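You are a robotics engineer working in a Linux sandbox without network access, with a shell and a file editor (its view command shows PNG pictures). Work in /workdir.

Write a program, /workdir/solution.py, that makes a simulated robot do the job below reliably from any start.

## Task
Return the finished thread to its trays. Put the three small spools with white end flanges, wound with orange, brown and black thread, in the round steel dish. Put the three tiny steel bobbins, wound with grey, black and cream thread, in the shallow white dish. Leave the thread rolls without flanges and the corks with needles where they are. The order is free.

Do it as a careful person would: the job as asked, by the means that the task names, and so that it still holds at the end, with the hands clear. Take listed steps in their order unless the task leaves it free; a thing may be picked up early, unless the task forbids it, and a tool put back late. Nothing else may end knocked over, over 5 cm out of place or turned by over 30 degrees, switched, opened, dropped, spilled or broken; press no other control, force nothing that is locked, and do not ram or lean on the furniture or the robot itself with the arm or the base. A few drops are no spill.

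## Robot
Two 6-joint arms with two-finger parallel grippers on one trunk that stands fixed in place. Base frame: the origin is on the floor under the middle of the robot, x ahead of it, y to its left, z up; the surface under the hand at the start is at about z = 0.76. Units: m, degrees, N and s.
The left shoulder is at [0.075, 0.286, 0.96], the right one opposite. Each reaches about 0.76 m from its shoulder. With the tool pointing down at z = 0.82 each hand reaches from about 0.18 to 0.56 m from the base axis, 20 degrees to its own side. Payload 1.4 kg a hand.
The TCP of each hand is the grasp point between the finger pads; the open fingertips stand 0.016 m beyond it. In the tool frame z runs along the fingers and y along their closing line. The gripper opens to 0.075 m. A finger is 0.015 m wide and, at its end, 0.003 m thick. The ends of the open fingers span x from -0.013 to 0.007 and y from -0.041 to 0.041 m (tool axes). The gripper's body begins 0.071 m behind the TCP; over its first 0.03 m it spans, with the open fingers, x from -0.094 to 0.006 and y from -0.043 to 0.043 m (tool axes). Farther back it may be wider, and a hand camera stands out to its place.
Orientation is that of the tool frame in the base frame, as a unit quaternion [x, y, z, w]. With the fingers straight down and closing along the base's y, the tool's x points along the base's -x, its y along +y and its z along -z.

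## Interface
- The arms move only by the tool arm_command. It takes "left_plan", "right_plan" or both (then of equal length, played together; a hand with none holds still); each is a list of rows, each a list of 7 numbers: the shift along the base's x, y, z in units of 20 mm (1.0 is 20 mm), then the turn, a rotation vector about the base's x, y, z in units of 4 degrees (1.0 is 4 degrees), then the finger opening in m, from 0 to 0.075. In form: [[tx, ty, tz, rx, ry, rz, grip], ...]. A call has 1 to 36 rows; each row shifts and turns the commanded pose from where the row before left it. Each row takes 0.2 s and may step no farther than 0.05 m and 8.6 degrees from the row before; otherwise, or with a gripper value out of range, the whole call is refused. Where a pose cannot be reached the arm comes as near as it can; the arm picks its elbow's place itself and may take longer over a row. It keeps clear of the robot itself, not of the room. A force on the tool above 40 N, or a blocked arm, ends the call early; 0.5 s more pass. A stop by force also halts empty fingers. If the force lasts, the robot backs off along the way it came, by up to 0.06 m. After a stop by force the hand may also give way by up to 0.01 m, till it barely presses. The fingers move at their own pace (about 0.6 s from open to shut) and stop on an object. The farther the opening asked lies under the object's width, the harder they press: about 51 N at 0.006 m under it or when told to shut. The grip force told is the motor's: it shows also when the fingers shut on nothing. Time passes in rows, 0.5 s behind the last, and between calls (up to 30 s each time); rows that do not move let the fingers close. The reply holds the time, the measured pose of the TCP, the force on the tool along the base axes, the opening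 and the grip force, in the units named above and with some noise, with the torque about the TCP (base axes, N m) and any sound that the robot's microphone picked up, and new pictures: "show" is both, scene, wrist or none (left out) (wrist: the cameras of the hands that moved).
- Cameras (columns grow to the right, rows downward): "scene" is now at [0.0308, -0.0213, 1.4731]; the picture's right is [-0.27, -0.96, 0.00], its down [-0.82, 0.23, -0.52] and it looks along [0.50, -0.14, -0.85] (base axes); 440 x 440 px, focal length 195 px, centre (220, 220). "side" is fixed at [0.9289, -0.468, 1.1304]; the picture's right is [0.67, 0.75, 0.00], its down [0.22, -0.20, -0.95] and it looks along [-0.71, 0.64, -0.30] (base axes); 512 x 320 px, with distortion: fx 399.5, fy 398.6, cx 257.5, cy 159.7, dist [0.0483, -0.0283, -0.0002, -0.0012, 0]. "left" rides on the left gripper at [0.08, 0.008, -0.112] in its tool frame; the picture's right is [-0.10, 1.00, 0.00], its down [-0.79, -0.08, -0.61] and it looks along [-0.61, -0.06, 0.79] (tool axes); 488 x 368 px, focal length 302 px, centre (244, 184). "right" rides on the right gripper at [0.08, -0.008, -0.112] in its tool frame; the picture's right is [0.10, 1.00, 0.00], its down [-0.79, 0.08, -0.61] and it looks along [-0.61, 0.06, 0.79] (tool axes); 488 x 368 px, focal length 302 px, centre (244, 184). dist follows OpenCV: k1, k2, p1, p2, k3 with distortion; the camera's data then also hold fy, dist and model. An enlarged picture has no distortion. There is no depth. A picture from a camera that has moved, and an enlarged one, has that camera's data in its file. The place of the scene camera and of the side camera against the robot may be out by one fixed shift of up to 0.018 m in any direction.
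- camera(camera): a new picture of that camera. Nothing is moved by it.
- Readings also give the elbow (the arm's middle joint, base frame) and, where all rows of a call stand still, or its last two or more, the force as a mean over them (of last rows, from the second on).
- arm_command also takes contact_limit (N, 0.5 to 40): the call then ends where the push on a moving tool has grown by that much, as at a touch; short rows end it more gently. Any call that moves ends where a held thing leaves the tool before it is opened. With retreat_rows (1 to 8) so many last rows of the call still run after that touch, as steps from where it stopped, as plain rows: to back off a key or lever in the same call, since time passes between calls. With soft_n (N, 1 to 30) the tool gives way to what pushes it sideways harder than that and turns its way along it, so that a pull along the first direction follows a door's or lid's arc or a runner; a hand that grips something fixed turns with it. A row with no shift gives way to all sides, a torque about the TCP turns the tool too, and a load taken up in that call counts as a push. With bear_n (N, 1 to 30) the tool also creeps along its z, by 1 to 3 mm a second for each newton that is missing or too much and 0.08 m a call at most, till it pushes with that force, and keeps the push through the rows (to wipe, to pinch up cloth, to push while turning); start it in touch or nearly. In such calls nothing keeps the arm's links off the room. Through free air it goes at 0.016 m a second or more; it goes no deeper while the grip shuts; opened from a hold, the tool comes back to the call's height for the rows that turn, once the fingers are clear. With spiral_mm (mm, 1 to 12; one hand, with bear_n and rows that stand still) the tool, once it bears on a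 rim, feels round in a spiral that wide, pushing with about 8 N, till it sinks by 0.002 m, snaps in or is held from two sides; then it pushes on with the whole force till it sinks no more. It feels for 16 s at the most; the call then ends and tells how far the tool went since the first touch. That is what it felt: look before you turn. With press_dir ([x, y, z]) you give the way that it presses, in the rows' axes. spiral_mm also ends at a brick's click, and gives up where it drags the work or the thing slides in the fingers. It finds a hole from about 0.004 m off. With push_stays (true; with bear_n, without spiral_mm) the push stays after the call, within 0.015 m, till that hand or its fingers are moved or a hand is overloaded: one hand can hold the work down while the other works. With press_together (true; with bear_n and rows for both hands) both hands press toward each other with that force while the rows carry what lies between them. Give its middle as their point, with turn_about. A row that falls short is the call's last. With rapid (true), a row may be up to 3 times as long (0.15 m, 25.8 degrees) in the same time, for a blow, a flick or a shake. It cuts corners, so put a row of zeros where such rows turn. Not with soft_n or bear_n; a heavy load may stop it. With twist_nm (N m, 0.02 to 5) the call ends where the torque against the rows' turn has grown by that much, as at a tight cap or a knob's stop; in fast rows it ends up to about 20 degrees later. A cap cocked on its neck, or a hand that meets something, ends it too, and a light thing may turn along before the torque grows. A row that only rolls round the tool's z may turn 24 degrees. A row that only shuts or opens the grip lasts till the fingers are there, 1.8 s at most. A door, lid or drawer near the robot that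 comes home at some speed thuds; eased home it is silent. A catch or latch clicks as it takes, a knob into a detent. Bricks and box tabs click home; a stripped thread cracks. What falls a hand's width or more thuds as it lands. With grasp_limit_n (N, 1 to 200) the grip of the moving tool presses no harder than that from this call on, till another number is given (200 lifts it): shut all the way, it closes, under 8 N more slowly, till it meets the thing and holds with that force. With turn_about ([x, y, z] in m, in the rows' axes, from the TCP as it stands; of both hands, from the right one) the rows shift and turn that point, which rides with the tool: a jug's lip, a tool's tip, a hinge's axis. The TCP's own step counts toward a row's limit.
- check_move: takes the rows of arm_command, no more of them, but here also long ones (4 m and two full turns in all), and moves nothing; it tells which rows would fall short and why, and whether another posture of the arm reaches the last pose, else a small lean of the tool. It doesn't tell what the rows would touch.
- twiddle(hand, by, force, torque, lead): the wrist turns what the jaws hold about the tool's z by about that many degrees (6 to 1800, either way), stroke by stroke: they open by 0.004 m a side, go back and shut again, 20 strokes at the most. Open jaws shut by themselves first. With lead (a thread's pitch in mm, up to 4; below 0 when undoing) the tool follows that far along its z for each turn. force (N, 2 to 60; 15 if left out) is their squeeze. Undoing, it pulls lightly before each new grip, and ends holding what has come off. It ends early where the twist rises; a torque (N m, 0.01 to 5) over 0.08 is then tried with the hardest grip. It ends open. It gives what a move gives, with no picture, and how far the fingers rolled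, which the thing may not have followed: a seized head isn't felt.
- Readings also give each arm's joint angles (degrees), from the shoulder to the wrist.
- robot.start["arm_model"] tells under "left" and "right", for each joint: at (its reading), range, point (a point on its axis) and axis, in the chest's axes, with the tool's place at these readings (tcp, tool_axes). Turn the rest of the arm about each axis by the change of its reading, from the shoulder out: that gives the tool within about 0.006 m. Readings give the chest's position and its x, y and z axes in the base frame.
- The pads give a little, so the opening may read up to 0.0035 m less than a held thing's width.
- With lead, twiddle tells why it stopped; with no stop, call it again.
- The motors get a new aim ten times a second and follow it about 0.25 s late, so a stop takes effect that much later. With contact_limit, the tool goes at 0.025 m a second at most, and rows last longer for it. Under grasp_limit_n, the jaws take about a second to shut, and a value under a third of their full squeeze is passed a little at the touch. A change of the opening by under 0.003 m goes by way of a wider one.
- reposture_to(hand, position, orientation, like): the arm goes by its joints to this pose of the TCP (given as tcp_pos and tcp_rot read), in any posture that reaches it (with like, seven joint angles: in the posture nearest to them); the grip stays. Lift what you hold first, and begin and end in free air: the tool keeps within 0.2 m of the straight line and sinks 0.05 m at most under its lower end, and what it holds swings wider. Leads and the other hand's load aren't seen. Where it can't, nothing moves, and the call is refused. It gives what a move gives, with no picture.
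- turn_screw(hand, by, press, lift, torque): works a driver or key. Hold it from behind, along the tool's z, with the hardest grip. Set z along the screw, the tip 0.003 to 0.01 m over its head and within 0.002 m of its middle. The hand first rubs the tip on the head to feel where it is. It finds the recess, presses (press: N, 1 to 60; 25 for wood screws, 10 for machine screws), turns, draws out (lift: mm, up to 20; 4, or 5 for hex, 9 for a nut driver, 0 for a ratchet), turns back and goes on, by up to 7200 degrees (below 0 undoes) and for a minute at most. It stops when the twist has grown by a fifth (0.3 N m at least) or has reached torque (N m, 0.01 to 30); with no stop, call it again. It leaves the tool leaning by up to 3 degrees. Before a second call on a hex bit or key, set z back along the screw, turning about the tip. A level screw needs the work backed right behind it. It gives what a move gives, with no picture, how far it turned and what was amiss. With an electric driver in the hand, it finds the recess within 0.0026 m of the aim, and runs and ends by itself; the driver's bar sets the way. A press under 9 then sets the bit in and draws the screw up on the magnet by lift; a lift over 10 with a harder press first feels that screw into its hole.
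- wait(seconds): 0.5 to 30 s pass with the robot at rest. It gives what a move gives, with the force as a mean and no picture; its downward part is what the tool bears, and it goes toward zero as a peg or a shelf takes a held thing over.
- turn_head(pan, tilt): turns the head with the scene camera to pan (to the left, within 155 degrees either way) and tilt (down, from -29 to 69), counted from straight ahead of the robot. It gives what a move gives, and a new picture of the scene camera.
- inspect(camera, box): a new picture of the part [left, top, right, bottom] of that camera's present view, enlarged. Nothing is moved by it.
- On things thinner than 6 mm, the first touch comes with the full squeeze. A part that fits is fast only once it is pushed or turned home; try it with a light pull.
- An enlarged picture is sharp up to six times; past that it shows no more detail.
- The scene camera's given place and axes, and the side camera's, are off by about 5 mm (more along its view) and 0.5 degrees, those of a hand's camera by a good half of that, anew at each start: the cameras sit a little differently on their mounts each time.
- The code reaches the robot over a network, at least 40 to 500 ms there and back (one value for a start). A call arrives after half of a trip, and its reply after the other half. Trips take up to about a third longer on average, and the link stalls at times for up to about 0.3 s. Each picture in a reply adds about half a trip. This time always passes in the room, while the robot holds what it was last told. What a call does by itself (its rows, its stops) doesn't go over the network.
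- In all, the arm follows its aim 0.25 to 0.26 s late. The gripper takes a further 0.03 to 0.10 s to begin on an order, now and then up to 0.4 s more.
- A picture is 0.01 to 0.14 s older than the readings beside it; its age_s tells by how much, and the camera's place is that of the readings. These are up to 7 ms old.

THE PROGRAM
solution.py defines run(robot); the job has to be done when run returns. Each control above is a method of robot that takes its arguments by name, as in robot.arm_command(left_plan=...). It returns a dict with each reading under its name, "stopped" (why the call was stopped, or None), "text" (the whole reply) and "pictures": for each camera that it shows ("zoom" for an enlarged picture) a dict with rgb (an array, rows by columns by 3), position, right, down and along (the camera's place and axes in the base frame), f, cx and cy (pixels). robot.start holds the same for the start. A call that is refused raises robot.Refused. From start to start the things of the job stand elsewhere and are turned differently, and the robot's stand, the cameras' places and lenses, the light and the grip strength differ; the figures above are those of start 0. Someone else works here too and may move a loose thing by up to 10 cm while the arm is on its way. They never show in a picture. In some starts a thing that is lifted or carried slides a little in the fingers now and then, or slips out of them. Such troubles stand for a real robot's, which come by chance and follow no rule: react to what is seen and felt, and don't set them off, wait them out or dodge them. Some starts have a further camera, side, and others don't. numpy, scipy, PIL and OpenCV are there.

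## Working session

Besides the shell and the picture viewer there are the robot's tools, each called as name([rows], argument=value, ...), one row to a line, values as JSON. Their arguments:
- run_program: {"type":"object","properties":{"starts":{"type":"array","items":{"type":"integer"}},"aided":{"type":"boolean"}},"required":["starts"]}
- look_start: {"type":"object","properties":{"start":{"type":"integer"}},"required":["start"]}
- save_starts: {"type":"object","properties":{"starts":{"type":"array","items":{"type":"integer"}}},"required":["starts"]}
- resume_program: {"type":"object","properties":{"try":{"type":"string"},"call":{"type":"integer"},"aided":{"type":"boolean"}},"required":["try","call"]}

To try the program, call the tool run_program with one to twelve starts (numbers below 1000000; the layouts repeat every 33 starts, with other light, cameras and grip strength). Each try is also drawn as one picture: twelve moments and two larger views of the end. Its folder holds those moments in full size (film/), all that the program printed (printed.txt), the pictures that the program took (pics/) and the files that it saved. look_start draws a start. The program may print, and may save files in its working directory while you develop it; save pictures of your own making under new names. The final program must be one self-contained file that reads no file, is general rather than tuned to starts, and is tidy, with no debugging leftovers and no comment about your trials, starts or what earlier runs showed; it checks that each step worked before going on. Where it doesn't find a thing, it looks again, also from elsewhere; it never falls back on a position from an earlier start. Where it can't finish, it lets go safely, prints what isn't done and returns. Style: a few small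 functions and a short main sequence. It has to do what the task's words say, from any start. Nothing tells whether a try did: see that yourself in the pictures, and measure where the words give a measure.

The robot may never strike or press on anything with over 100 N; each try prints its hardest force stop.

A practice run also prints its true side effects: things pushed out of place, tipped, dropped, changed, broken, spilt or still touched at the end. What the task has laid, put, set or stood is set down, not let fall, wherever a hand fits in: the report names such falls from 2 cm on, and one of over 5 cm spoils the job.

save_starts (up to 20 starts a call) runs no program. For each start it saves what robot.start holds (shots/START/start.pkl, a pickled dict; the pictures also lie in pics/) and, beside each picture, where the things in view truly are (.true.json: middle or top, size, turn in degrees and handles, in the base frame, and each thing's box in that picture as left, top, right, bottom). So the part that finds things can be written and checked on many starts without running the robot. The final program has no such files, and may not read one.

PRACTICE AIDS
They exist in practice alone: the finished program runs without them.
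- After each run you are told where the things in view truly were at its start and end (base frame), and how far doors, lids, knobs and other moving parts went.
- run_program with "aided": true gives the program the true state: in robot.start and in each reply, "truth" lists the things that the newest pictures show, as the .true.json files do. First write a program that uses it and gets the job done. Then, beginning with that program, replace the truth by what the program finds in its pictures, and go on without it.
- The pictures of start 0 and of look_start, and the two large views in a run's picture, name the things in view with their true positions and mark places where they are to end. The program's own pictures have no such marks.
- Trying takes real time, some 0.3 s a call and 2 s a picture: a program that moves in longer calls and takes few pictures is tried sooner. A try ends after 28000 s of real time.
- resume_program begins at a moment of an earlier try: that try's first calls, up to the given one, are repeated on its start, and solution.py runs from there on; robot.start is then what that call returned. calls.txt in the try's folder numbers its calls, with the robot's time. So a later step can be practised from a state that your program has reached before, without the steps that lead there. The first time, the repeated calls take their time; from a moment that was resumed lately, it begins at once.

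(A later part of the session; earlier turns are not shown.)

```bash
cd /workdir && ls && wc -l core.py && cat core.py
```

```text
core.py
core_v0.py
core_v10.py
core_v11.py
core_v12.py
core_v13.py
core_v14.py
core_v15.py
core_v16.py
core_v17.py
core_v18.py
core_v19.py
dev.py
e18.py
e19.py
e20.py
e21.py
e22.py
e23.py
e24.py
e25.py
e26.py
e27.py
e28.py
e29.py
ed.py
exp_grip.py
exp_head.py
exp_seq.py
faults.py
faults2.py
harness.py
kp.py
mont.py
pics
replay.py
rl.py
runs
shots
solution.py
start0
t1.py
t10.py
t11.py
t12.py
t13.py
t14.py
t15.py
t16.py
t17.py
t18.py
t19.py
t2.py
t20.py
t21.py
t22.py
t23.py
t24.py
t25.py
t26.py
t27.py
t28.py
t29.py
t3.py
t30.py
t31.py
t32.py
t33.py
t34.py
t35.py
t36.py
t37.py
t38.py
t39.py
t4.py
t40.py
t41.py
t42.py
t43.py
t44.py
t45.py
t46.py
t47.py
t48.py
t49.py
t5.py
t50.py
t51.py
t52.py
t53.py
t54.py
t55.py
t56.py
t57.py
t58.py
t59.py
t6.py
t60.py
t61.py
t62.py
t63.py
t64.py
t65.py
t66.py
t67.py
t68.py
t7.py
t70.py
t71.py
t72.py
t73.py
t74.py
t75.py
t76.py
t77.py
t78.py
t79.py
t8.py
t80.py
t81.py
t82.py
t83.py
t84.py
t85.py
t86.py
t9.py
t90.py
t91.py
tr.sh
v
vis.py
1077 core.py
"""Put the flanged spools in the steel dish and the bobbins in the white dish.

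Each round the head looks at the table from two sides, which gives a height map and the things on it.
One reel is then carried over; the hand finds its true place by matching its camera against that map.
"""
from contextlib import suppress
from dataclasses import dataclass, replace
from functools import cached_property

import cv2
import numpy as np
from scipy import ndimage
from scipy.optimize import least_squares
from scipy.spatial.transform import Rotation

TABLE = 0.76
UP = np.array([0.0, 0.0, 1.0])

COUNT = 3                     # reels of each kind; a reel is a spool or a bobbin
ROUNDS = 22                   # most rounds of looking and carrying
TRIES = 5                     # most grasps at one reel
DETOUR = 10                   # planning cost of leaving a reel on the table for the other hand
LIKELY, CERTAIN = 6.7, 9.5    # scores of a reel's match in the head's pictures
FAMILIAR = 0.27               # least agreement of a hand's picture with the map
OUTLOOKS = ((40, 58), (-40, 58), (55, 66), (-55, 66))  # pan and tilt of the head

PIXEL = 0.0008
VOXEL = 0.002
MAP_CORNER = np.array([0.75, 0.38])
MAP_SHAPE = (740, 950)
FULL, NEAR, FAR = (0, 360), (-90, 90), (70, 290)  # parts of a ring, in degrees from the side of the eye

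DOWN = np.diag([-1.0, 1.0, -1.0])         # the tool's axes with the fingers straight down
CLOSING = np.array([0.0, 1.0, 0.0])       # in tool axes
WRIST = np.array([-0.044, 0, -0.1664])    # in tool axes
WIGGLE = np.array([(-0.0017, 0.0022, -0.0065), (0, 1, 0.3)])  # shift and turn: outward, aside, up
SWINGS = (0, 0, 1.1, -1.1, 0.85, -0.7, 0.55, -0.4, 0)

# A finger in tool axes, y counted from its pad: its edge as the hand's camera sees it,
# and its cross sections as (z, x of its back, thickness).
FINGER_EDGE = np.array([(6, 15.5, -31.4), (6, 7.6, -12.9), (6, 2.3, 15.1),
                        (4.9, 0.4, 16), (-7.5, 0.4, 16), (-36.1, 0.4, -24.3)]) / 1000
FINGER_SECTIONS = np.array([(-62, -94, 22), (-47, -94, 22), (-32, -48, 16), (-13, -28, 8), (16, -7.5, 3)]) / 1000


class Trouble(Exception):
    """A step did not work."""


# ---------------------------------------------------------------- geometry

def frame(rotation=np.eye(3), position=(0, 0, 0)):
    pose = np.eye(4)
    pose[:3, :3], pose[:3, 3] = rotation, position
    return pose


def twist(values):
    """The frame for a rotation vector followed by a shift."""
    return frame(Rotation.from_rotvec(values[:3]).as_matrix(), values[3:])


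def norm(vector):
    return np.linalg.norm(vector, axis=-1)


def dot(a, b):
    return np.sum(a * b, axis=-1)


def unit(vector):
    return vector / (norm(vector)[..., None] + 1e-12)


def segments(line):
    """The points of a line as pairs of segment ends."""
    return np.repeat(line, 2, axis=0)[1:-1]


def arc(radius, height, span, count):
    turn = np.radians(np.linspace(*span, count))
    return np.c_[radius * np.cos(turn), radius * np.sin(turn), np.full(count, height)]


def best_of(score, spread, tries=300, rounds=8):
    """The values, within about spread of zero, that score best. score takes many rows of values at once."""
    rng = np.random.default_rng(0)
    elite = np.zeros((1, len(spread)))
    for step in np.geomspace(1, 0.04, rounds):
        values = np.r_[elite, rng.choice(elite, tries) + step * rng.normal(0, spread, (tries, len(spread)))]
        scores = score(values)
        elite = values[np.argsort(-scores)[:tries // 25]]
    return elite[0], scores.max()


def attitude(pose):
    """The tool's axes for a pose (x, y, z, yaw, lean, pitch); with all angles zero the fingers point down."""
    return Rotation.from_euler("ZXY", pose[..., 3:]).as_matrix() @ DOWN


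def carried(pose, points):
    """Where points given in tool axes are at a pose."""
    return pose[..., None, :3] + points @ np.swapaxes(attitude(pose), -1, -2)


def raised(pose, height):
    return pose + np.multiply.outer(height, np.eye(6)[2])


def backed(pose, distance):
    """The pose drawn upward along the finger pads."""
    upward = -attitude(pose * [1, 1, 1, 1, 1, 0])[..., 2]
    return pose + distance * upward @ np.eye(3, 6)


# ---------------------------------------------------------------- the things

@dataclass(frozen=True)
class Kind:
    """A round thing.

    rings are its edges as (radius, place along the axis, arc in sight); a hand's picture is shrunk by its scales
    to find them. A reel has the radius of its thread, a dish the (radius, height) of its floor.
    faint is the least score of a match in the head's pictures, likeness the least in a hand's.
    """
    name: str
    radius: float
    length: float
    rings: tuple = ()
    scales: tuple = (1, 2, 4)
    thread: float = 0.0
    floor: tuple = ()
    faint: float = 0.25
    likeness: float = 0.26

    @cached_property
    def strokes(self):
        lines = [arc(radius, place, span, 3 + int(np.ptp(span) * radius ** 0.5 * 0.9))
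                 for radius, place, span in self.rings]
        for y in (-self.thread, self.thread) if self.thread else ():
            ends = [0, y, -0.4 * self.length], [0, y, 0.3 * self.length]
            lines.append(np.linspace(*ends, 2 + int(self.length / 0.004)))
        return np.concatenate([segments(line) for line in lines])


SPOOL = Kind("spool", 0.017, 0.0495, scales=(2, 3), thread=0.0158, faint=7.2, rings=(
    (0.0163, 0.0247, FULL), (0.0035, 0.0247, FULL),
    (0.0166, 0.0195, NEAR), (0.015, -0.020, NEAR), (0.0167, -0.0241, NEAR)))
BOBBIN = Kind("bobbin", 0.0104, 0.011, scales=(1,), thread=0.009, faint=5.3, rings=(
    (0.0103, 0.0053, FULL), (0.0027, 0.0053, FULL), (0.0104, -0.005, NEAR)))
STEEL_DISH = Kind("steel dish", 0.075, 0.042, floor=(0.062, 0.014), rings=((0.0752, 0.020, FULL),))
WHITE_DISH = Kind("white dish", 0.055, 0.024, floor=(0.030, 0.0085), likeness=0.36, rings=(
    (0.0545, 0.0115, FULL), (0.0305, -0.005, FAR)))
BARE_TABLE = Kind("table", 0.04, 0, floor=(0.04, 0))
HOME = {SPOOL: STEEL_DISH, BOBBIN: WHITE_DISH}


@dataclass(eq=False)
class Thing:
    kind: Kind
    centre: np.ndarray
    axis: np.ndarray
    score: float = 0.0

    def outline(self, eye):
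        """Segments along the edges that show from eye."""
        sight = eye - self.centre
        axis = self.axis * np.copysign(1, dot(self.axis, sight))[..., None]
        aside = unit(np.cross(axis, sight))
        return self.centre[..., None, :] + self.kind.strokes @ np.stack([np.cross(aside, axis), aside, axis], axis=-2)

    def extent(self, direction):
        """How far the thing reaches from its centre in a direction."""
        along = np.abs(dot(self.axis, direction)).clip(0, 1)
        return along * self.kind.length / 2 + np.sqrt(1 - along ** 2) * self.kind.radius

    def covers(self, points, margin):
        along = (points - self.centre) @ self.axis
        across = norm(points - self.centre - along[..., None] * self.axis)
        return (np.abs(along) < self.kind.length / 2 + margin) & (across < self.kind.radius + margin)

    def surface(self, step):
        """Points all over a reel, or over the inside of a dish."""
        radius, half = self.kind.radius, self.kind.length / 2
        profile = [(0, -half), (radius, -half), (radius, half), (0, half)]
        if self.kind.floor:
            floor = np.array(self.kind.floor) - [0, half]
            profile = [floor, (radius - 0.002, half), (radius, half)]
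        rings = []
        for r, z in subdivided(np.array(profile), step):
            turn = np.linspace(0, 2 * np.pi, int(2 * np.pi * r / step) + 1, endpoint=False)
            rings.append(np.c_[np.full(len(turn), z), r * np.cos(turn), r * np.sin(turn)])
        return self.centre + np.concatenate(rings) @ [self.axis, *np.linalg.svd([self.axis])[2][1:]]


def subdivided(line, step):
    parts = [np.linspace(a, b, int(norm(b - a) / step) + 1, endpoint=False) for a, b in zip(line, line[1:])]
    return np.concatenate(parts + [line[-1:]])


# ---------------------------------------------------------------- pictures

def blur(image, sigma):
    return cv2.GaussianBlur(image, (0, 0), sigma)


def sample(image, pixels):
    grid = np.float32(pixels - 0.5).reshape(-1, pixels.shape[-2], 2)
    return cv2.remap(image, grid, None, cv2.INTER_CUBIC).reshape(pixels.shape[:-1] + image.shape[2:])


def texture(rgb):
    """Fine detail at even contrast, whatever the exposure."""
    grey = np.log(rgb.mean(axis=2, dtype=np.float32) + 20)
    detail = blur(grey, 0.8) - blur(grey, 3)
    return detail / np.sqrt(blur(detail ** 2, 3) + 0.015 ** 2)


def hatching(rgb):
    """How strongly thin lines show round each pixel."""
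    grey = cv2.cvtColor(rgb, cv2.COLOR_RGB2GRAY)
    return np.sqrt(blur(np.log((grey + 20.0) / (cv2.medianBlur(grey, 9) + 20.0)) ** 2, 3))


@dataclass
class View:
    rgb: np.ndarray
    pose: np.ndarray
    f: float
    centre: np.ndarray
    clear: np.ndarray = None

    @staticmethod
    def of(picture):
        axes = np.column_stack([picture["right"], picture["down"], picture["along"]])
        centre = np.array([picture["cx"], picture["cy"]])
        return View(picture["rgb"], frame(axes, picture["position"]), picture["f"], centre)

    @property
    def eye(self):
        return self.pose[:3, 3]

    @cached_property
    def edges(self):
        """Sharp edges by their doubled angle, so that it does not matter which side is the lighter."""
        image = blur(np.log(np.float32(self.rgb) + 40), 0.6)
        gx, gy = cv2.Scharr(image, -1, 1, 0) / 32, cv2.Scharr(image, -1, 0, 1) / 32
        power = (gx ** 2 + gy ** 2).mean(axis=2)
        field = np.dstack([(gy ** 2 - gx ** 2).mean(axis=2), (-2 * gx * gy).mean(axis=2)])
        field /= (power + blur(power, 2) + 0.015 ** 2)[..., None] / 2
        return field - blur(field, 5)

    def moved(self, change):
        return replace(self, pose=change @ self.pose)

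    def shrunk(self, factor):
        rgb, clear = (cv2.resize(image, None, fx=1 / factor, fy=1 / factor, interpolation=cv2.INTER_AREA)
                      for image in (self.rgb, self.clear))
        return View(rgb, self.pose, self.f / factor, self.centre / factor, clear)

    def project(self, points):
        local = (points - self.eye) @ self.pose[:3, :3]
        return local[..., :2] / np.maximum(local[..., 2:], 0.005) * self.f + self.centre

    def at_height(self, pixels, z):
        rays = (pixels - self.centre) / self.f @ self.pose[:3, :2].T + self.pose[:3, 2]
        return self.eye + rays * ((z - self.eye[2]) / rays[..., 2])[..., None]

    def uncovered(self, bodies, margin):
        """Which pixels are more than margin away from the silhouettes of these sets of points."""
        mask = np.ones(self.rgb.shape[:2], np.float32)
        for points in bodies:
            cv2.fillConvexPoly(mask, cv2.convexHull(np.int32(self.project(points))), 0)
        return cv2.erode(mask, np.ones((2 * margin + 1,) * 2))

    def drawn(self, strokes):
        """Where segments lie in the picture, and their doubled directions weighted by length."""
        ends = self.project(strokes)
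        first, last = ends[..., 0::2, :], ends[..., 1::2, :]
        dx, dy = np.moveaxis(last - first, -1, 0)
        length = np.sqrt(dx * dx + dy * dy) + 1e-9
        weight = 1 / (length * length.sum(axis=-1, keepdims=True))
        return (first + last) / 2, np.stack([(dx * dx - dy * dy) * weight, 2 * dx * dy * weight], axis=-1)

    def evidence(self, strokes):
        """The edges under the segments, and the segments' directions weighted by how much of them is in clear sight."""
        pixels, directions = self.drawn(strokes)
        if self.clear is not None:
            directions *= sample(self.clear, pixels)[..., None]
            directions /= np.sqrt(norm(directions).sum(axis=-1) + 0.001)[..., None, None]
        return sample(self.edges, pixels), directions

    def agreement(self, strokes):
        return np.multiply(*self.evidence(strokes)).sum(axis=(-1, -2))

    def support(self, thing):
        """How well a thing's outline agrees in the direction where it agrees least."""
        edges, directions = self.evidence(thing.outline(self.eye))
        weights = np.c_[directions, -directions].clip(0)
        return np.min(dot(edges, unit(directions)) @ weights / (weights.sum(axis=0) + 0.001))


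def top_view(tiles):
    """Join pictures taken from one place into one that looks straight down on the table."""
    eye = tiles[0].eye
    top = View(None, frame([[0, -1, 0], [-1, 0, 0], [0, 0, -1]], eye),
               (eye[2] - TABLE) / PIXEL, (MAP_CORNER - eye[:2])[::-1] / PIXEL)
    corners = np.float32([[200, 200], [700, 200], [700, 600], [200, 600]])
    total = np.zeros(MAP_SHAPE + (4,), np.float32)
    for tile in tiles:
        seen = np.float32(tile.project(top.at_height(corners, TABLE)))
        warp = cv2.getPerspectiveTransform(seen - 0.5, corners - 0.5)
        fade = np.sqrt(np.outer(*map(np.hanning, tile.rgb.shape[:2])))[..., None]
        weighted = np.float32(np.dstack([tile.rgb * fade, fade]))
        total += cv2.warpPerspective(weighted, warp, MAP_SHAPE[::-1], flags=cv2.INTER_CUBIC)
    top.rgb = np.uint8(np.clip(total[..., :3] / np.maximum(total[..., 3:], 0.001), 0, 255))
    return top


def height_map(tops):
    """Height over the table for each pixel of the first view, and how well the views agree there."""
    first, second = (texture(top.rgb) for top in tops)
    levels = np.arange(-0.016, 0.090, 0.002)
    baseline = (tops[0].eye - tops[1].eye)[1::-1] / PIXEL
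    heights, best, total = np.zeros((3,) + MAP_SHAPE, np.float32)
    for level in levels:
        shift = baseline * level / (tops[0].eye[2] - TABLE - level)
        other = cv2.warpAffine(second, np.c_[np.eye(2), shift], MAP_SHAPE[::-1], flags=cv2.INTER_LANCZOS4)
        match = blur(first * other, 2.5) / (blur(first ** 2 + other ** 2, 2.5) / 2 + 0.1)
        match = (2 * match + blur(match, 8)) / 3
        heights[match > best] = level
< truncated lines 465-901 >
...append((hand, grasp))
    options = sorted(options, key=lambda option: option[1].cost)[:5]
    costs = [grasp.cost + choose_release(hand, scene, room, in_hand(reel, grasp.pose), reel.centre).cost
             for hand, grasp in options]
    return options[np.argmin(costs)]


def choose_reel(scene, history):
    """The next reel to fetch, if any: the least tried one, spools first and from near to far.
    A match needs the more proof, the fuller its set is by the deliveries and by what is seen in the dish."""
    def tries(reel):
        return sum(reel.covers(plan.thing.centre, 0) for plan in history)

    def proof(reel):
        return reel.score - 0.5 * tries(reel)

    reels = []
    for kind in HOME:
        for rank, reel in enumerate(sorted(scene.strays(kind), key=proof, reverse=True)):
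            doubts = sum(rank + count >= COUNT for count in (scene.delivered[kind], scene.count(kind)))
            if proof(reel) > (0, LIKELY, CERTAIN)[doubts] and tries(reel) < (TRIES if reel.score > LIKELY else 1):
                reels.append(reel)
    reels.sort(key=lambda reel: (reel.score < LIKELY, tries(reel), reel.kind != SPOOL, reel.centre[0]))
    return reels[0] if reels else None


# ---------------------------------------------------------------- moving

class Hand:
    """An arm and its gripper. Poses are true ones: the readings, corrected by what the hand's camera saw."""

    def __init__(self, robot, side):
        self.robot, self.side, self.reading = robot, side, robot.start
        self.shoulder = np.r_[robot.start["arm_model"][side]["point"][0][:2], 0] + robot.start["chest position"]
        self.offset, self.skew = self.usual = np.zeros(3), Rotation.identity()
        self.opening, self.load, self.sticky, self.anchored = self.width, None, False, False
        self.mount = self.find_mount(View.of(robot.start["pictures"][side]))

    @property
    def width(self):
        return min(self.reading[f"{self.side}_gripper_width"], 0.075)

    @property
    def tool(self):
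        rotation = self.skew * Rotation.from_quat(self.reading[f"{self.side}_tcp_rot"])
        return frame(rotation.as_matrix(), self.offset + self.reading[f"{self.side}_tcp_pos"])

    @property
    def pose(self):
        return np.r_[self.tool[:3, 3], Rotation.from_matrix(self.tool[:3, :3] @ DOWN).as_euler("ZXY")]

    def find_mount(self, view):
        """Where the camera sits on the tool, from where it sees the fingers."""
        view = view.moved(np.linalg.inv(self.tool))
        edge = segments(subdivided(FINGER_EDGE + [0, self.width / 2, 0], 0.002))
        edges = np.r_[edge, edge * [1, -1, 1]]
        shift, _ = best_of(lambda x: view.agreement(edges + x[:, None]), [0.003] * 3, 1500)
        return frame(position=-shift) @ view.pose

    def stretch(self, pose):
        """How much farther elbow and wrist let the arm stretch at a pose, the wrist's roll and the arm's direction."""
        tool = self.skew.inv().as_matrix() @ attitude(pose)
        wrist = pose[..., :3] - self.offset + tool @ WRIST - self.shoulder
        outward = unit(wrist * [1, 1, 0])
        aside = np.cross(UP, outward)
        hinge = unit(np.cross(aside, tool[..., 2]))
        link = np.cross(hinge, aside)
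        arm = wrist - 0.074 * link - 0.02 * outward
        bend = np.arcsin(unit(arm)[..., 2]) - np.arcsin(dot(link, outward))
        slack = 0.516 * np.cos(np.maximum(bend - 0.14, 0.2)) - norm(arm)
        return slack, np.arccos(dot(hinge, tool[..., 0]).clip(-1, 1)), outward

    def strain(self, pose):
        """The cost of a pose that takes the arm to its limits or its camera too low."""
        slack, roll, _ = self.stretch(pose)
        camera_height = attitude(pose)[..., 2, :] @ self.mount[:3, 3]
        return (beyond(0.035, slack, 0.025) + beyond(0.01, slack, 0.003) + beyond(roll, 1.83, 0.05)
                + beyond(np.abs(pose[..., 3]), 2.6, 0.05) + beyond(0.062, camera_height, 0.014))

    def reachable(self, path):
        """The path, drawn in where it would overstretch the arm; further in the midst of a turn."""
        slack, _, outward = self.stretch(path)
        turning = np.abs(path[:, 3] - path[[0, -1], 3:4]).min(axis=0).clip(0, 1)
        return path + np.minimum(slack - 0.025 * turning, 0)[:, None] * outward @ np.eye(3, 6)

    def command(self, rows, **options):
        plan = {f"{self.side}_plan": [[*map(float, row), float(self.opening)] for row in rows]}
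        self.reading = self.robot.arm_command(**plan, grasp_limit_n=8, **options)
        if self.load and self.width < 0.003:
            self.load, self.sticky = None, False
            raise Trouble("the fingers are empty")
        if self.reading["stopped"]:
            raise Trouble(f"the {self.side} arm was stopped: {self.reading['stopped']}")

    def grip(self, opening):
        self.opening = opening
        self.command(np.zeros((3, 6)))

    def let_go(self):
        """Open, draw back and feel that the fingers are empty. A load that clung before is wiped off on the table."""
        load, self.load = self.load, None
        self.grip(min(self.width + 0.009, 0.075))
        if self.sticky:
            self.wipe()
        self.move(raised(self.pose, 0.005), raised(backed(self.pose, 0.045), 0.016), step=0.008)
        self.grip(0)
        self.sticky = self.width > 0.005
        if self.sticky:
            self.load = load
            raise Trouble(f"the {load.kind.name} clings to a finger")

    def wipe(self):
        pressed, stroke = raised(self.pose, -0.012), 0.024 * unit(self.tool[:2, 1]) @ np.eye(2, 6)
        self.opening = min(self.width + 0.025, 0.075)
        self.move(pressed, pressed + stroke, pressed - stroke, raised(pressed, 0.012), step=0.008)

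    def move(self, *goals, step=0.03):
        """Go through the goals, and end with a fading wiggle that frees the joints from their friction."""
        scale = np.repeat([1, 0.3], 3)
        path = subdivided(np.array([self.pose, *goals]) * scale, step) / scale
        path[1:] = self.reachable(path)[1:]
        tools = self.skew.inv() * Rotation.from_matrix(attitude(path))
        steps = np.c_[np.diff(path[:, :3], axis=0), (tools[1:] * tools[:-1].inv()).as_rotvec(degrees=True)]
        outward = self.stretch(path[-1])[2]
        wiggle = np.outer(np.diff(SWINGS), WIGGLE @ [outward, np.cross(UP, outward), UP])
        rows = np.r_[steps, wiggle] / np.repeat([0.02, 4], 3)
        for first in range(0, len(rows), 36):
            self.command(rows[first:first + 36])

    def shift(self, goal, tolerance=0.002, tries=2):
        """Go slowly to the goal without turning; tells what is still missing."""
        for _ in range(tries):
            if norm((goal - self.pose)[:3]) > tolerance:
                self.move(np.r_[goal[:3], self.pose[3:]], step=0.008)
        return (goal - self.pose)[:3]

    def lower(self, goal):
        """Go down to the goal in short steps; back up at once if something holds the hand."""
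        start = self.pose
        for point in (*subdivided(np.array([start, np.r_[goal[:3], start[3:]]]), 0.019)[1:], goal):
            missing = self.shift(point, tries=1)
            if norm(missing) > 0.008:
                self.shift(start - np.pad(missing, (0, 3)), tries=1)
                raise Trouble("something is in the fingers' way")

    def travel(self, room, goal):
        """Draw back as high as needed to clear what is on the way, then go over the goal."""
        body = np.concatenate([gripper(max(self.width, self.opening)), *self.held()])
        path = np.linspace(backed(self.pose, max(goal[2] - self.pose[2], 0)), goal, 25)
        path[:, 2] = max(goal[2], self.pose[2])
        while room.clearance(carried(self.reachable(path), body)).min() < 0.025 and path[0, 2] < TABLE + 0.14:
            path = raised(path, 0.005)
        self.shift(path[0], 0.008)
        self.move(path[-1])
        if norm((self.pose - path[-1])[:3]) > 0.04:
            raise Trouble(f"the {self.side} arm does not get there")

    def held(self):
        return [self.load.surface(0.005)] if self.load else []

    def park(self):
        """Go up and aside, out of the head's view, and keep only the correction that the map gave."""
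        (self.offset, self.skew), self.anchored = self.usual, False
        rest = np.array([0.33, np.copysign(0.37, self.shoulder[1]), TABLE + 0.13, 0, 0, 0])
        if self.pose[2] < TABLE + 0.075:
            self.shift(backed(self.pose, 0.03), tries=1)
        if norm((self.pose - rest)[:3]) > 0.04:
            self.move(np.r_[self.pose[:2], max(self.pose[2], rest[2]), self.pose[3:]], rest)
        if norm((self.pose - rest)[:3]) > 0.04:
            position = raised(rest, 0.02)[:3].tolist()
            self.reading = self.robot.reposture_to(hand=self.side, position=position, orientation=[0, 1, 0, 0])

    def correct(self, tool):
        """Take this for the tool's true frame, unless the readings cannot be that far out."""
        offset = self.offset + (tool - self.tool)[:3, 3]
        skew = Rotation.from_matrix(tool[:3, :3] @ self.tool[:3, :3].T) * self.skew
        if norm(offset) > 0.036 or skew.magnitude() > np.radians(12):
            raise Trouble("the hand's camera does not know this place")
        self.offset, self.skew = offset, skew

    def look(self):
        """A new picture, with the camera's place in tool axes."""
        self.command(np.zeros((1, 6)), show="wrist")
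        view = replace(View.of(self.reading["pictures"][self.side]), pose=self.mount)
        return replace(view, clear=view.uncovered([*gripper_parts(self.width)[:3], *self.held()], 7))

    def locate(self, scene, view):
        """Correct the hand's pose by where a view lies in the map, if it is clearly found there."""
        located = scene.located(view.moved(self.tool))
        if scene.likeness(located) > FAMILIAR:
            with suppress(Trouble):
                self.correct(located.pose @ np.linalg.inv(self.mount))
                self.anchored, self.usual = True, (self.offset, self.skew)

    def align(self, thing, view):
        """Make sure that the thing is where the head saw it, and correct the hand's pose by its outline."""
        freedom, least = (0.007, 0.006, 0.05), thing.kind.likeness
        if thing.kind in HOME:
            freedom = (0.003, 0.0005, 0) if self.anchored else (0.006, 0.003, 0)
            least += 0.2 * (thing.score < LIKELY)
        views = [view.shrunk(scale).moved(self.tool) for scale in thing.kind.scales]
        seen = fitted(thing, views, *freedom, 1600, carried(self.pose, WRIST)[0])
        if seen.score < least:
            raise Trouble(f"the {thing.kind.name} is not where it was")
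        change = twist([*np.cross(seen.axis, thing.axis), *thing.centre]) @ frame(position=-seen.centre)
        self.correct(change @ self.tool)

    def aim_at(self, scene, thing):
        view = self.look()
        if thing.kind not in HOME.values():
            self.locate(scene, view)
        if thing.kind != BARE_TABLE:
            self.align(thing, view)


# ---------------------------------------------------------------- the job

def pick_up(hand, scene, room, grasp):
    reel, near = grasp.thing, backed(grasp.pose, 0.03)
    hand.opening = grasp.opening
    hand.travel(room, raised(near, 0.04))
    for height in (0.04, 0.01):
        hand.move(raised(near, height))
        hand.aim_at(scene, reel)
    hand.shift(backed(grasp.pose, 2 * reel.extent(UP) + 0.002), 0.0015)
    hand.aim_at(scene, reel)
    hand.shift(backed(grasp.pose, 2 * reel.extent(UP) + 0.001), 0.002)
    hand.lower(grasp.pose)
    hand.load = in_hand(reel, hand.pose)
    hand.grip(0)
    sizes = np.array([2 * reel.kind.radius, reel.kind.length, 2 * hand.load.extent(CLOSING)])
    if np.abs(sizes - hand.width).min() > 0.005:
        hand.let_go()
        raise Trouble(f"the fingers did not close on the {reel.kind.name}")


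def put_down(hand, scene, room, release):
    hand.travel(room, raised(release.pose, 0.045))
    for height in (0.045, 0.03):
        hand.move(raised(release.pose, height), step=0.015)
        hand.aim_at(scene, release.thing)
    for height in (0.025, 0):
        hand.shift(raised(release.pose, height), tries=1)
    hand.shift(np.r_[hand.pose[:2], release.pose[2:]], 0.008, tries=1)
    if norm((hand.pose - release.pose)[:3]) > 0.016:
        raise Trouble(f"the {hand.load.kind.name} does not get down")
    hand.let_go()


def look_around(head, hands, history):
    """Survey the table; from further outlooks while a reel is missing and none is clearly seen to fetch."""
    def promise(scene):
        reel = choose_reel(scene, history)
        return reel.score if reel else not scene.shortfall()

    for hand in hands:
        hand.park()
    delivered = {kind: sum(plan.thing.kind == dish for plan in history) for kind, dish in HOME.items()}
    scenes, all_delivered = [], min(delivered.values()) >= COUNT
    for outlook in OUTLOOKS:
        with suppress(Trouble):
            scenes.append(scene := head.survey(*outlook, delivered))
            if any(hand.load for hand in hands) or promise(scene) > LIKELY or all_delivered and not scene.shortfall():
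                return scene
    if not scenes:
        raise Trouble("the dishes are not in sight")
    return max(scenes, key=promise)


def carry_one(hands, scene, history):
    """Put down the reel that a hand still holds, or else fetch the next one. Tells whether there was one."""
    hand, origin = max(hands, key=lambda hand: bool(hand.load)), None
    reel = None if hand.load else choose_reel(scene, history)
    room = scene.room(reel)
    if reel:
        (hand, grasp), origin = choose_grasp(hands, scene, room, reel, history), reel.centre
        history.append(grasp)
        pick_up(hand, scene, room, grasp)
    if not hand.load:
        return False
    release = choose_release(hand, scene, room, hand.load, origin)
    put_down(hand, scene, room, release)
    history.append(release)
    return True


def stand_clear(hand, scene):
    """Leave what the hand still holds on the bare table, and take the hand away."""
    with suppress(Trouble, hand.robot.Refused):
        if hand.load:
            room = scene.room()
            put_down(hand, scene, room, plan_release(hand, scene, room, hand.load, room.bare_spot()))
    with suppress(Trouble, hand.robot.Refused):
        hand.park()


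def run(robot):
    head, hands = Head(robot), [Hand(robot, side) for side in ("left", "right")]
    scene, history = None, []
    for _ in range(ROUNDS):
        try:
            scene = look_around(head, hands, history)
            if not carry_one(hands, scene, history):
                break
        except (Trouble, robot.Refused) as trouble:
            print(f"Looking again: {trouble}")
    for hand in hands:
        stand_clear(hand, scene)
    shortfall = scene.shortfall() if scene else "the dishes were not found"
    print(f"Not seen to be done: {shortfall}" if shortfall else "Done: all spools and bobbins are in their dishes")
```

```bash
cd /workdir && sed -n 315,560p core.py
```

```text
        total += cv2.warpPerspective(weighted, warp, MAP_SHAPE[::-1], flags=cv2.INTER_CUBIC)
    top.rgb = np.uint8(np.clip(total[..., :3] / np.maximum(total[..., 3:], 0.001), 0, 255))
    return top


def height_map(tops):
    """Height over the table for each pixel of the first view, and how well the views agree there."""
    first, second = (texture(top.rgb) for top in tops)
    levels = np.arange(-0.016, 0.090, 0.002)
    baseline = (tops[0].eye - tops[1].eye)[1::-1] / PIXEL
    heights, best, total = np.zeros((3,) + MAP_SHAPE, np.float32)
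    for level in levels:
        shift = baseline * level / (tops[0].eye[2] - TABLE - level)
        other = cv2.warpAffine(second, np.c_[np.eye(2), shift], MAP_SHAPE[::-1], flags=cv2.INTER_LANCZOS4)
        match = blur(first * other, 2.5) / (blur(first ** 2 + other ** 2, 2.5) / 2 + 0.1)
        match = (2 * match + blur(match, 8)) / 3
        heights[match > best] = level
        best, total = np.maximum(best, match), total + match
    heights, trust = cv2.medianBlur(heights, 5), np.minimum(best, best - total / len(levels) + 0.2)
    if np.mean(trust > 0.5) < 0.1:
        raise Trouble("the head's two views do not match")
    return heights - float(np.percentile(heights[trust > 0.5], range(3, 13)).mean()), trust


# ---------------------------------------------------------------- finding things

def resting(kind, xy):
    """The ways in which a thing can rest on the table at xy."""
    turns = np.radians(np.arange(0, 180, 7.5)) if kind.thread else []
    lying = [Thing(kind, np.r_[xy, TABLE + kind.radius], np.array([np.cos(t), np.sin(t), 0])) for t in turns]
    return lying + [Thing(kind, np.r_[xy, TABLE + kind.length / 2], UP)]


def stencil(thing, view, pad):
    pixels, directions = view.drawn(thing.outline(view.eye))
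    cols, rows = np.rint(pixels - view.project(thing.centre) + pad).astype(int).T
    image = np.zeros((2 * pad + 1, 2 * pad + 1, 2), np.float32)
    np.add.at(image, (rows, cols), directions)
    image = blur(image, 1)
    return image / np.linalg.norm(image)


def candidates(kind, top, count, allowed=np.ones(MAP_SHAPE), block=200, overlap=10):
    """The places in a top view that look most like the outline of this kind, as it shows in each block."""
    pad = int((kind.radius + kind.length / 2) / PIXEL) + 12
    edges = np.pad(top.edges, ((pad, pad), (pad, pad), (0, 0)))
    found = []
    for row in range(0, MAP_SHAPE[0], block - overlap):
        for col in range(0, MAP_SHAPE[1], block - overlap):
            window = edges[row:row + block + 2 * pad, col:col + block + 2 * pad]
            poses = resting(kind, top.at_height(np.array([col, row]) + block / 2, TABLE)[:2])
            scores = np.array([cv2.matchTemplate(window, stencil(pose, top, pad), cv2.TM_CCORR) for pose in poses])
            best = scores.max(axis=0) * allowed[row:row + block, col:col + block]
            for r, c in np.argwhere((best == ndimage.maximum_filter(best, 11)) & (best > 0)):
                pose = poses[scores[:, r, c].argmax()]
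                centre = top.at_height(np.array([col + c, row + r]) + 0.5, pose.centre[2])
                found.append(replace(pose, centre=centre, score=best[r, c]))
    return sorted(found, key=lambda thing: -thing.score)[:count]


def fitted(thing, views, shift, depth, turn, tries, pivot=None):
    """The thing shifted and turned, by about these amounts, till its outline lies best on the edges in the views."""
    axes = np.array([[1, 0, 0], [0, 1, 0], unit(views[0].eye - thing.centre)]) * [[shift], [shift], [depth]]
    lever = np.zeros(3) if pivot is None else thing.centre - pivot

    def varied(x):
        spin = turn * x[..., 3:]
        return replace(thing, centre=thing.centre + x[..., :3] @ axes + np.cross(spin, lever),
                       axis=unit(thing.axis + np.cross(spin, thing.axis)))

    def score(x):
        return np.mean([view.agreement(varied(x).outline(view.eye)) for view in views], axis=0) - 0.01 * norm(x) ** 2

    best, value = best_of(score, np.ones(6), tries, 8 + tries // 400)
    return replace(varied(best), score=value)


def find_dish(kind, tops, depth=0.0002):
    fits = [fitted(guess, tops, 0.002, depth, 0, 500) for guess in candidates(kind, tops[0], 6)]
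    dish = max(fits, key=lambda fit: fit.score)
    if dish.score < kind.faint:
        raise Trouble(f"the {kind.name} is not in sight")
    return dish


def align_pair(tops, pans):
    """Corrections for both head poses, from the error of the mount that makes matching rays meet."""
    sift = cv2.SIFT_create(3000)
    images = [np.uint8(np.clip(128 + 50 * texture(top.rgb), 0, 255)) for top in tops]
    (keys_a, looks_a), (keys_b, looks_b) = (sift.detectAndCompute(image, None) for image in images)
    good = [m for m, other in cv2.BFMatcher().knnMatch(looks_a, looks_b, 2) if m.distance < 0.7 * other.distance]
    if len(good) < 20:
        raise Trouble("the head's two views do not match")
    pixels = np.array([(keys_a[m.queryIdx].pt, keys_b[m.trainIdx].pt) for m in good]) + 0.5
    pixels = pixels[norm(pixels[:, 0] - pixels[:, 1]) < 80]
    heads = [twist([0, 0, np.radians(pan), *top.eye]) for top, pan in zip(tops, pans)]

    def corrections(mount):
        return [head @ twist([*mount[:2], 0, *mount[2:], 0]) @ np.linalg.inv(head) for head in heads]

    def misses(mount):
        a, b = (tops[i].moved(change).at_height(pixels[:, i], TABLE) for i, change in enumerate(corrections(mount)))
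        gap = (a - b) / PIXEL
        return np.r_[gap[:, 0], np.median(gap[:, 1]), mount / 0.05]

    mount = np.zeros(4)
    for loss in ("soft_l1", "cauchy"):
        mount = least_squares(misses, mount, loss=loss, f_scale=0.5, x_scale=0.01).x
    return corrections(mount)


def level_pair(tops):
    """Corrections that give the white dish its known size and stand it on the table."""
    z = np.mean([find_dish(WHITE_DISH, [top], depth=0.02).centre[2] for top in tops])
    level = frame(position=(TABLE + WHITE_DISH.length / 2 - z) * UP)
    sideways = [find_dish(WHITE_DISH, [top.moved(level)]).centre[1] for top in tops]
    return [frame(position=[0, np.mean(sideways) - y, 0]) @ level for y in sideways]


class Head:
    def __init__(self, robot):
        self.robot, self.outlooks = robot, {}

    def tiles(self, pan, tilt):
        """Enlarged pictures that cover the table in front of the robot."""
        whole = View.of(self.robot.turn_head(pan=pan, tilt=tilt)["pictures"]["scene"])
        size, side = len(whole.rgb), int(whole.f * 0.48)
        spots = whole.project(np.mgrid[0.2:0.73:20j, -0.33:0.35:25j, TABLE:TABLE:1j].reshape(3, -1).T).clip(0, size)
        cells, counts = np.unique((spots - spots.min(axis=0)) // (0.88 * side), axis=0, return_counts=True)
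        corners = (spots.min(axis=0) + (0.88 * cells[counts > 3] - 0.06) * side).clip(0, size - side)
        boxes = [[x, y, x + side, y + side] for x, y in corners.astype(int).tolist()]
        return [View.of(self.robot.inspect(camera="scene", box=box)["pictures"]["zoom"]) for box in boxes]

    def survey(self, pan, tilt, delivered):
        sides = self.tiles(pan, tilt), self.tiles(-pan, tilt)

        def tops(changes):
            return [top_view([tile.moved(change) for tile in tiles]) for tiles, change in zip(sides, changes)]

        corrections, earliest = self.outlooks.get((pan, tilt), (None, None))
        if corrections is None:
            aligned = align_pair(tops([frame(), frame()]), (pan, -pan))
            corrections = np.matmul(level_pair(tops(aligned)), aligned)
        views = tops(corrections)
        scene = Scene(views, earliest or views[0], delivered)
        self.outlooks.setdefault((pan, tilt), (corrections, views[0]))
        return scene


class Scene:
    """What the head sees: the table's relief, the dish for each kind of reel, and the reels."""

    def __init__(self, tops, earliest, delivered):
        self.tops, self.delivered = tops, delivered
        heights, self.trust = height_map(tops)
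        self.heights = heights.clip(0) * (self.trust > 0.45)
        pixels = np.dstack(np.indices(MAP_SHAPE)[::-1]) + 0.5
        self.points = np.float32(tops[0].at_height(pixels, TABLE + self.heights))
        self.flat = np.float32(tops[0].at_height(pixels, TABLE + 0.015))
        self.changed = blur((texture(tops[0].rgb) - texture(earliest.rgb)) ** 2, 6) > 0.7
        self.dishes = {kind: find_dish(dish, tops) for kind, dish in HOME.items()}
        self.trust *= tops[0].uncovered([self.dishes[SPOOL].surface(0.01)], 0)  # steel mirrors what is round it
        self.matches, self.reels = {}, []
        bumps = cv2.morphologyEx(self.heights, cv2.MORPH_TOPHAT, np.ones((45, 45)))
        self.find_reels(SPOOL, blur(self.heights, 6) > 0.014)
        self.find_reels(BOBBIN, (blur(bumps, 3) > 0.005) & (blur(self.heights, 3) < 0.028))

    def find_reels(self, kind, right_height):
        """Add the matches for this kind. Less proof is asked in its dish and where the picture has changed."""
        top = self.tops[0]
        in_dish = top.uncovered([self.dishes[kind].surface(0.01)], 0) == 0
        unclaimed = top.uncovered([reel.surface(0.005) for reel in self.reels], 4)
        odds = np.where(self.changed | in_dish, 1.5, right_height) * unclaimed
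        guesses = [self.grounded(guess) for guess in candidates(kind, top, 48, odds)]
        fits = [fitted(guess, self.tops, 0.0015, 0.002, 0.1, 200) for guess in guesses]
        for guess, reel in zip(guesses, fits):
            end_in_sight = abs(reel.axis @ unit(top.eye - reel.centre))
            support = np.mean([view.support(reel) for view in self.tops])
            reel.score = guess.score * (0.5 + support) * (0.8 + 0.4 * end_in_sight)
        found = self.matches[kind] = []
        for reel in sorted(fits, key=lambda reel: -reel.score):
            if not any(other.covers(reel.centre, 0.004) for other in found):
                found.append(self.grounded(reel))
        brought = list(filter(self.at_home, found))[:min(self.delivered[kind], COUNT - 1)]
        self.reels += [reel for reel in found if reel.score > LIKELY or reel in brought]

    def grounded(self, reel):
        """The reel levelled, and shifted along the line of sight till it rests on what it is seen against."""
        top, slope = self.tops[0], abs(reel.axis[2])
        reel = replace(reel, axis=unit(reel.axis * [1, 1, 0]) if slope < 0.25 else UP if slope > 0.95 else reel.axis)
        z = TABLE + self.ground(reel) + reel.extent(UP)
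        return replace(reel, centre=top.at_height(top.project(reel.centre), z))

    def ground(self, reel):
        """The height over the table of the dish's floor or the board under a reel."""
        for dish in self.dishes.values():
            if dish.covers(reel.centre, 0):
                return dish.kind.floor[1]
        ring = reel.centre + arc(reel.kind.radius + reel.kind.length / 2, 0, FULL, 40)
        height = float(np.percentile(sample(self.heights, self.tops[0].project(ring)), 30))
        return height if 0.008 < height < 0.018 else 0

    def at_home(self, reel):
        dish = self.dishes[reel.kind]
        return norm((reel.centre - dish.centre)[:2]) < dish.kind.radius - 0.01

    def count(self, kind):
        return sum(reel.score > LIKELY and self.at_home(reel) for reel in self.matches[kind])

    def strays(self, kind):
        return [reel for reel in self.matches[kind] if reel.score > kind.faint and not self.at_home(reel)]

    def shortfall(self):
        """What is not done yet, in words."""
        outside = {kind: sum(reel.score > CERTAIN for reel in self.strays(kind)) for kind in HOME}
        return "; ".join(f"{self.count(kind)} of {COUNT} {kind.name}s in the {dish.name}, {outside[kind]} outside it"
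                         for kind, dish in HOME.items() if self.count(kind) < COUNT or outside[kind])

    def room(self, without=None):
        """The free room between the known things, the bunches of needles and the rest of the relief."""
        top = self.tops[0]
        things = filter(None, (*self.dishes.values(), *self.reels, without))
        surfaces = {thing: thing.surface(VOXEL / 2) for thing in things}
        unknown = top.uncovered(surfaces.values(), 3)
        bodies = ndimage.grey_opening(ndimage.percentile_filter((self.heights * unknown)[::2, ::2], 33, 7), 6)
        needles = self.needles(unknown)[::2, ::2] & (ndimage.maximum_filter(bodies, 25) < 0.033)
        heights = np.maximum(ndimage.maximum_filter(bodies, 5) * (bodies > 0.004), 0.029 * needles)
        clutter = top.at_height(2 * np.argwhere(heights)[:, ::-1] + 0.5, TABLE + heights[heights > 0])
        surfaces.pop(without, None)
        return Room(np.concatenate([clutter, *surfaces.values()]))

    def needles(self, where):
        """Patches of thin lines that fit no single height, followed out to their ends."""
        lines = hatching(self.tops[0].rgb) * where
        tangled = blur(np.float32(lines * (0.8 - self.trust) > 0.04), 7) > 0.7
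        on_table = (self.trust > 0.55) & (self.heights < 0.008)
        return ndimage.binary_dilation(tangled, iterations=35, mask=(lines > 0.1) & ~on_table)

    @cached_property
    def landmarks(self):
        grey = np.log(self.tops[0].rgb.mean(axis=2, dtype=np.float32) + 40)
        corners = cv2.goodFeaturesToTrack(blur(grey, 1), 1500, 0.002, 9, mask=np.uint8(self.trust > 0.55), blockSize=9)
        return corners[:, 0].astype(int)

    def overlay(self, view, ground, shrink):
        """A hand's view laid over the map: its pixel for each place, where it sees clearly, the detail in both."""
```

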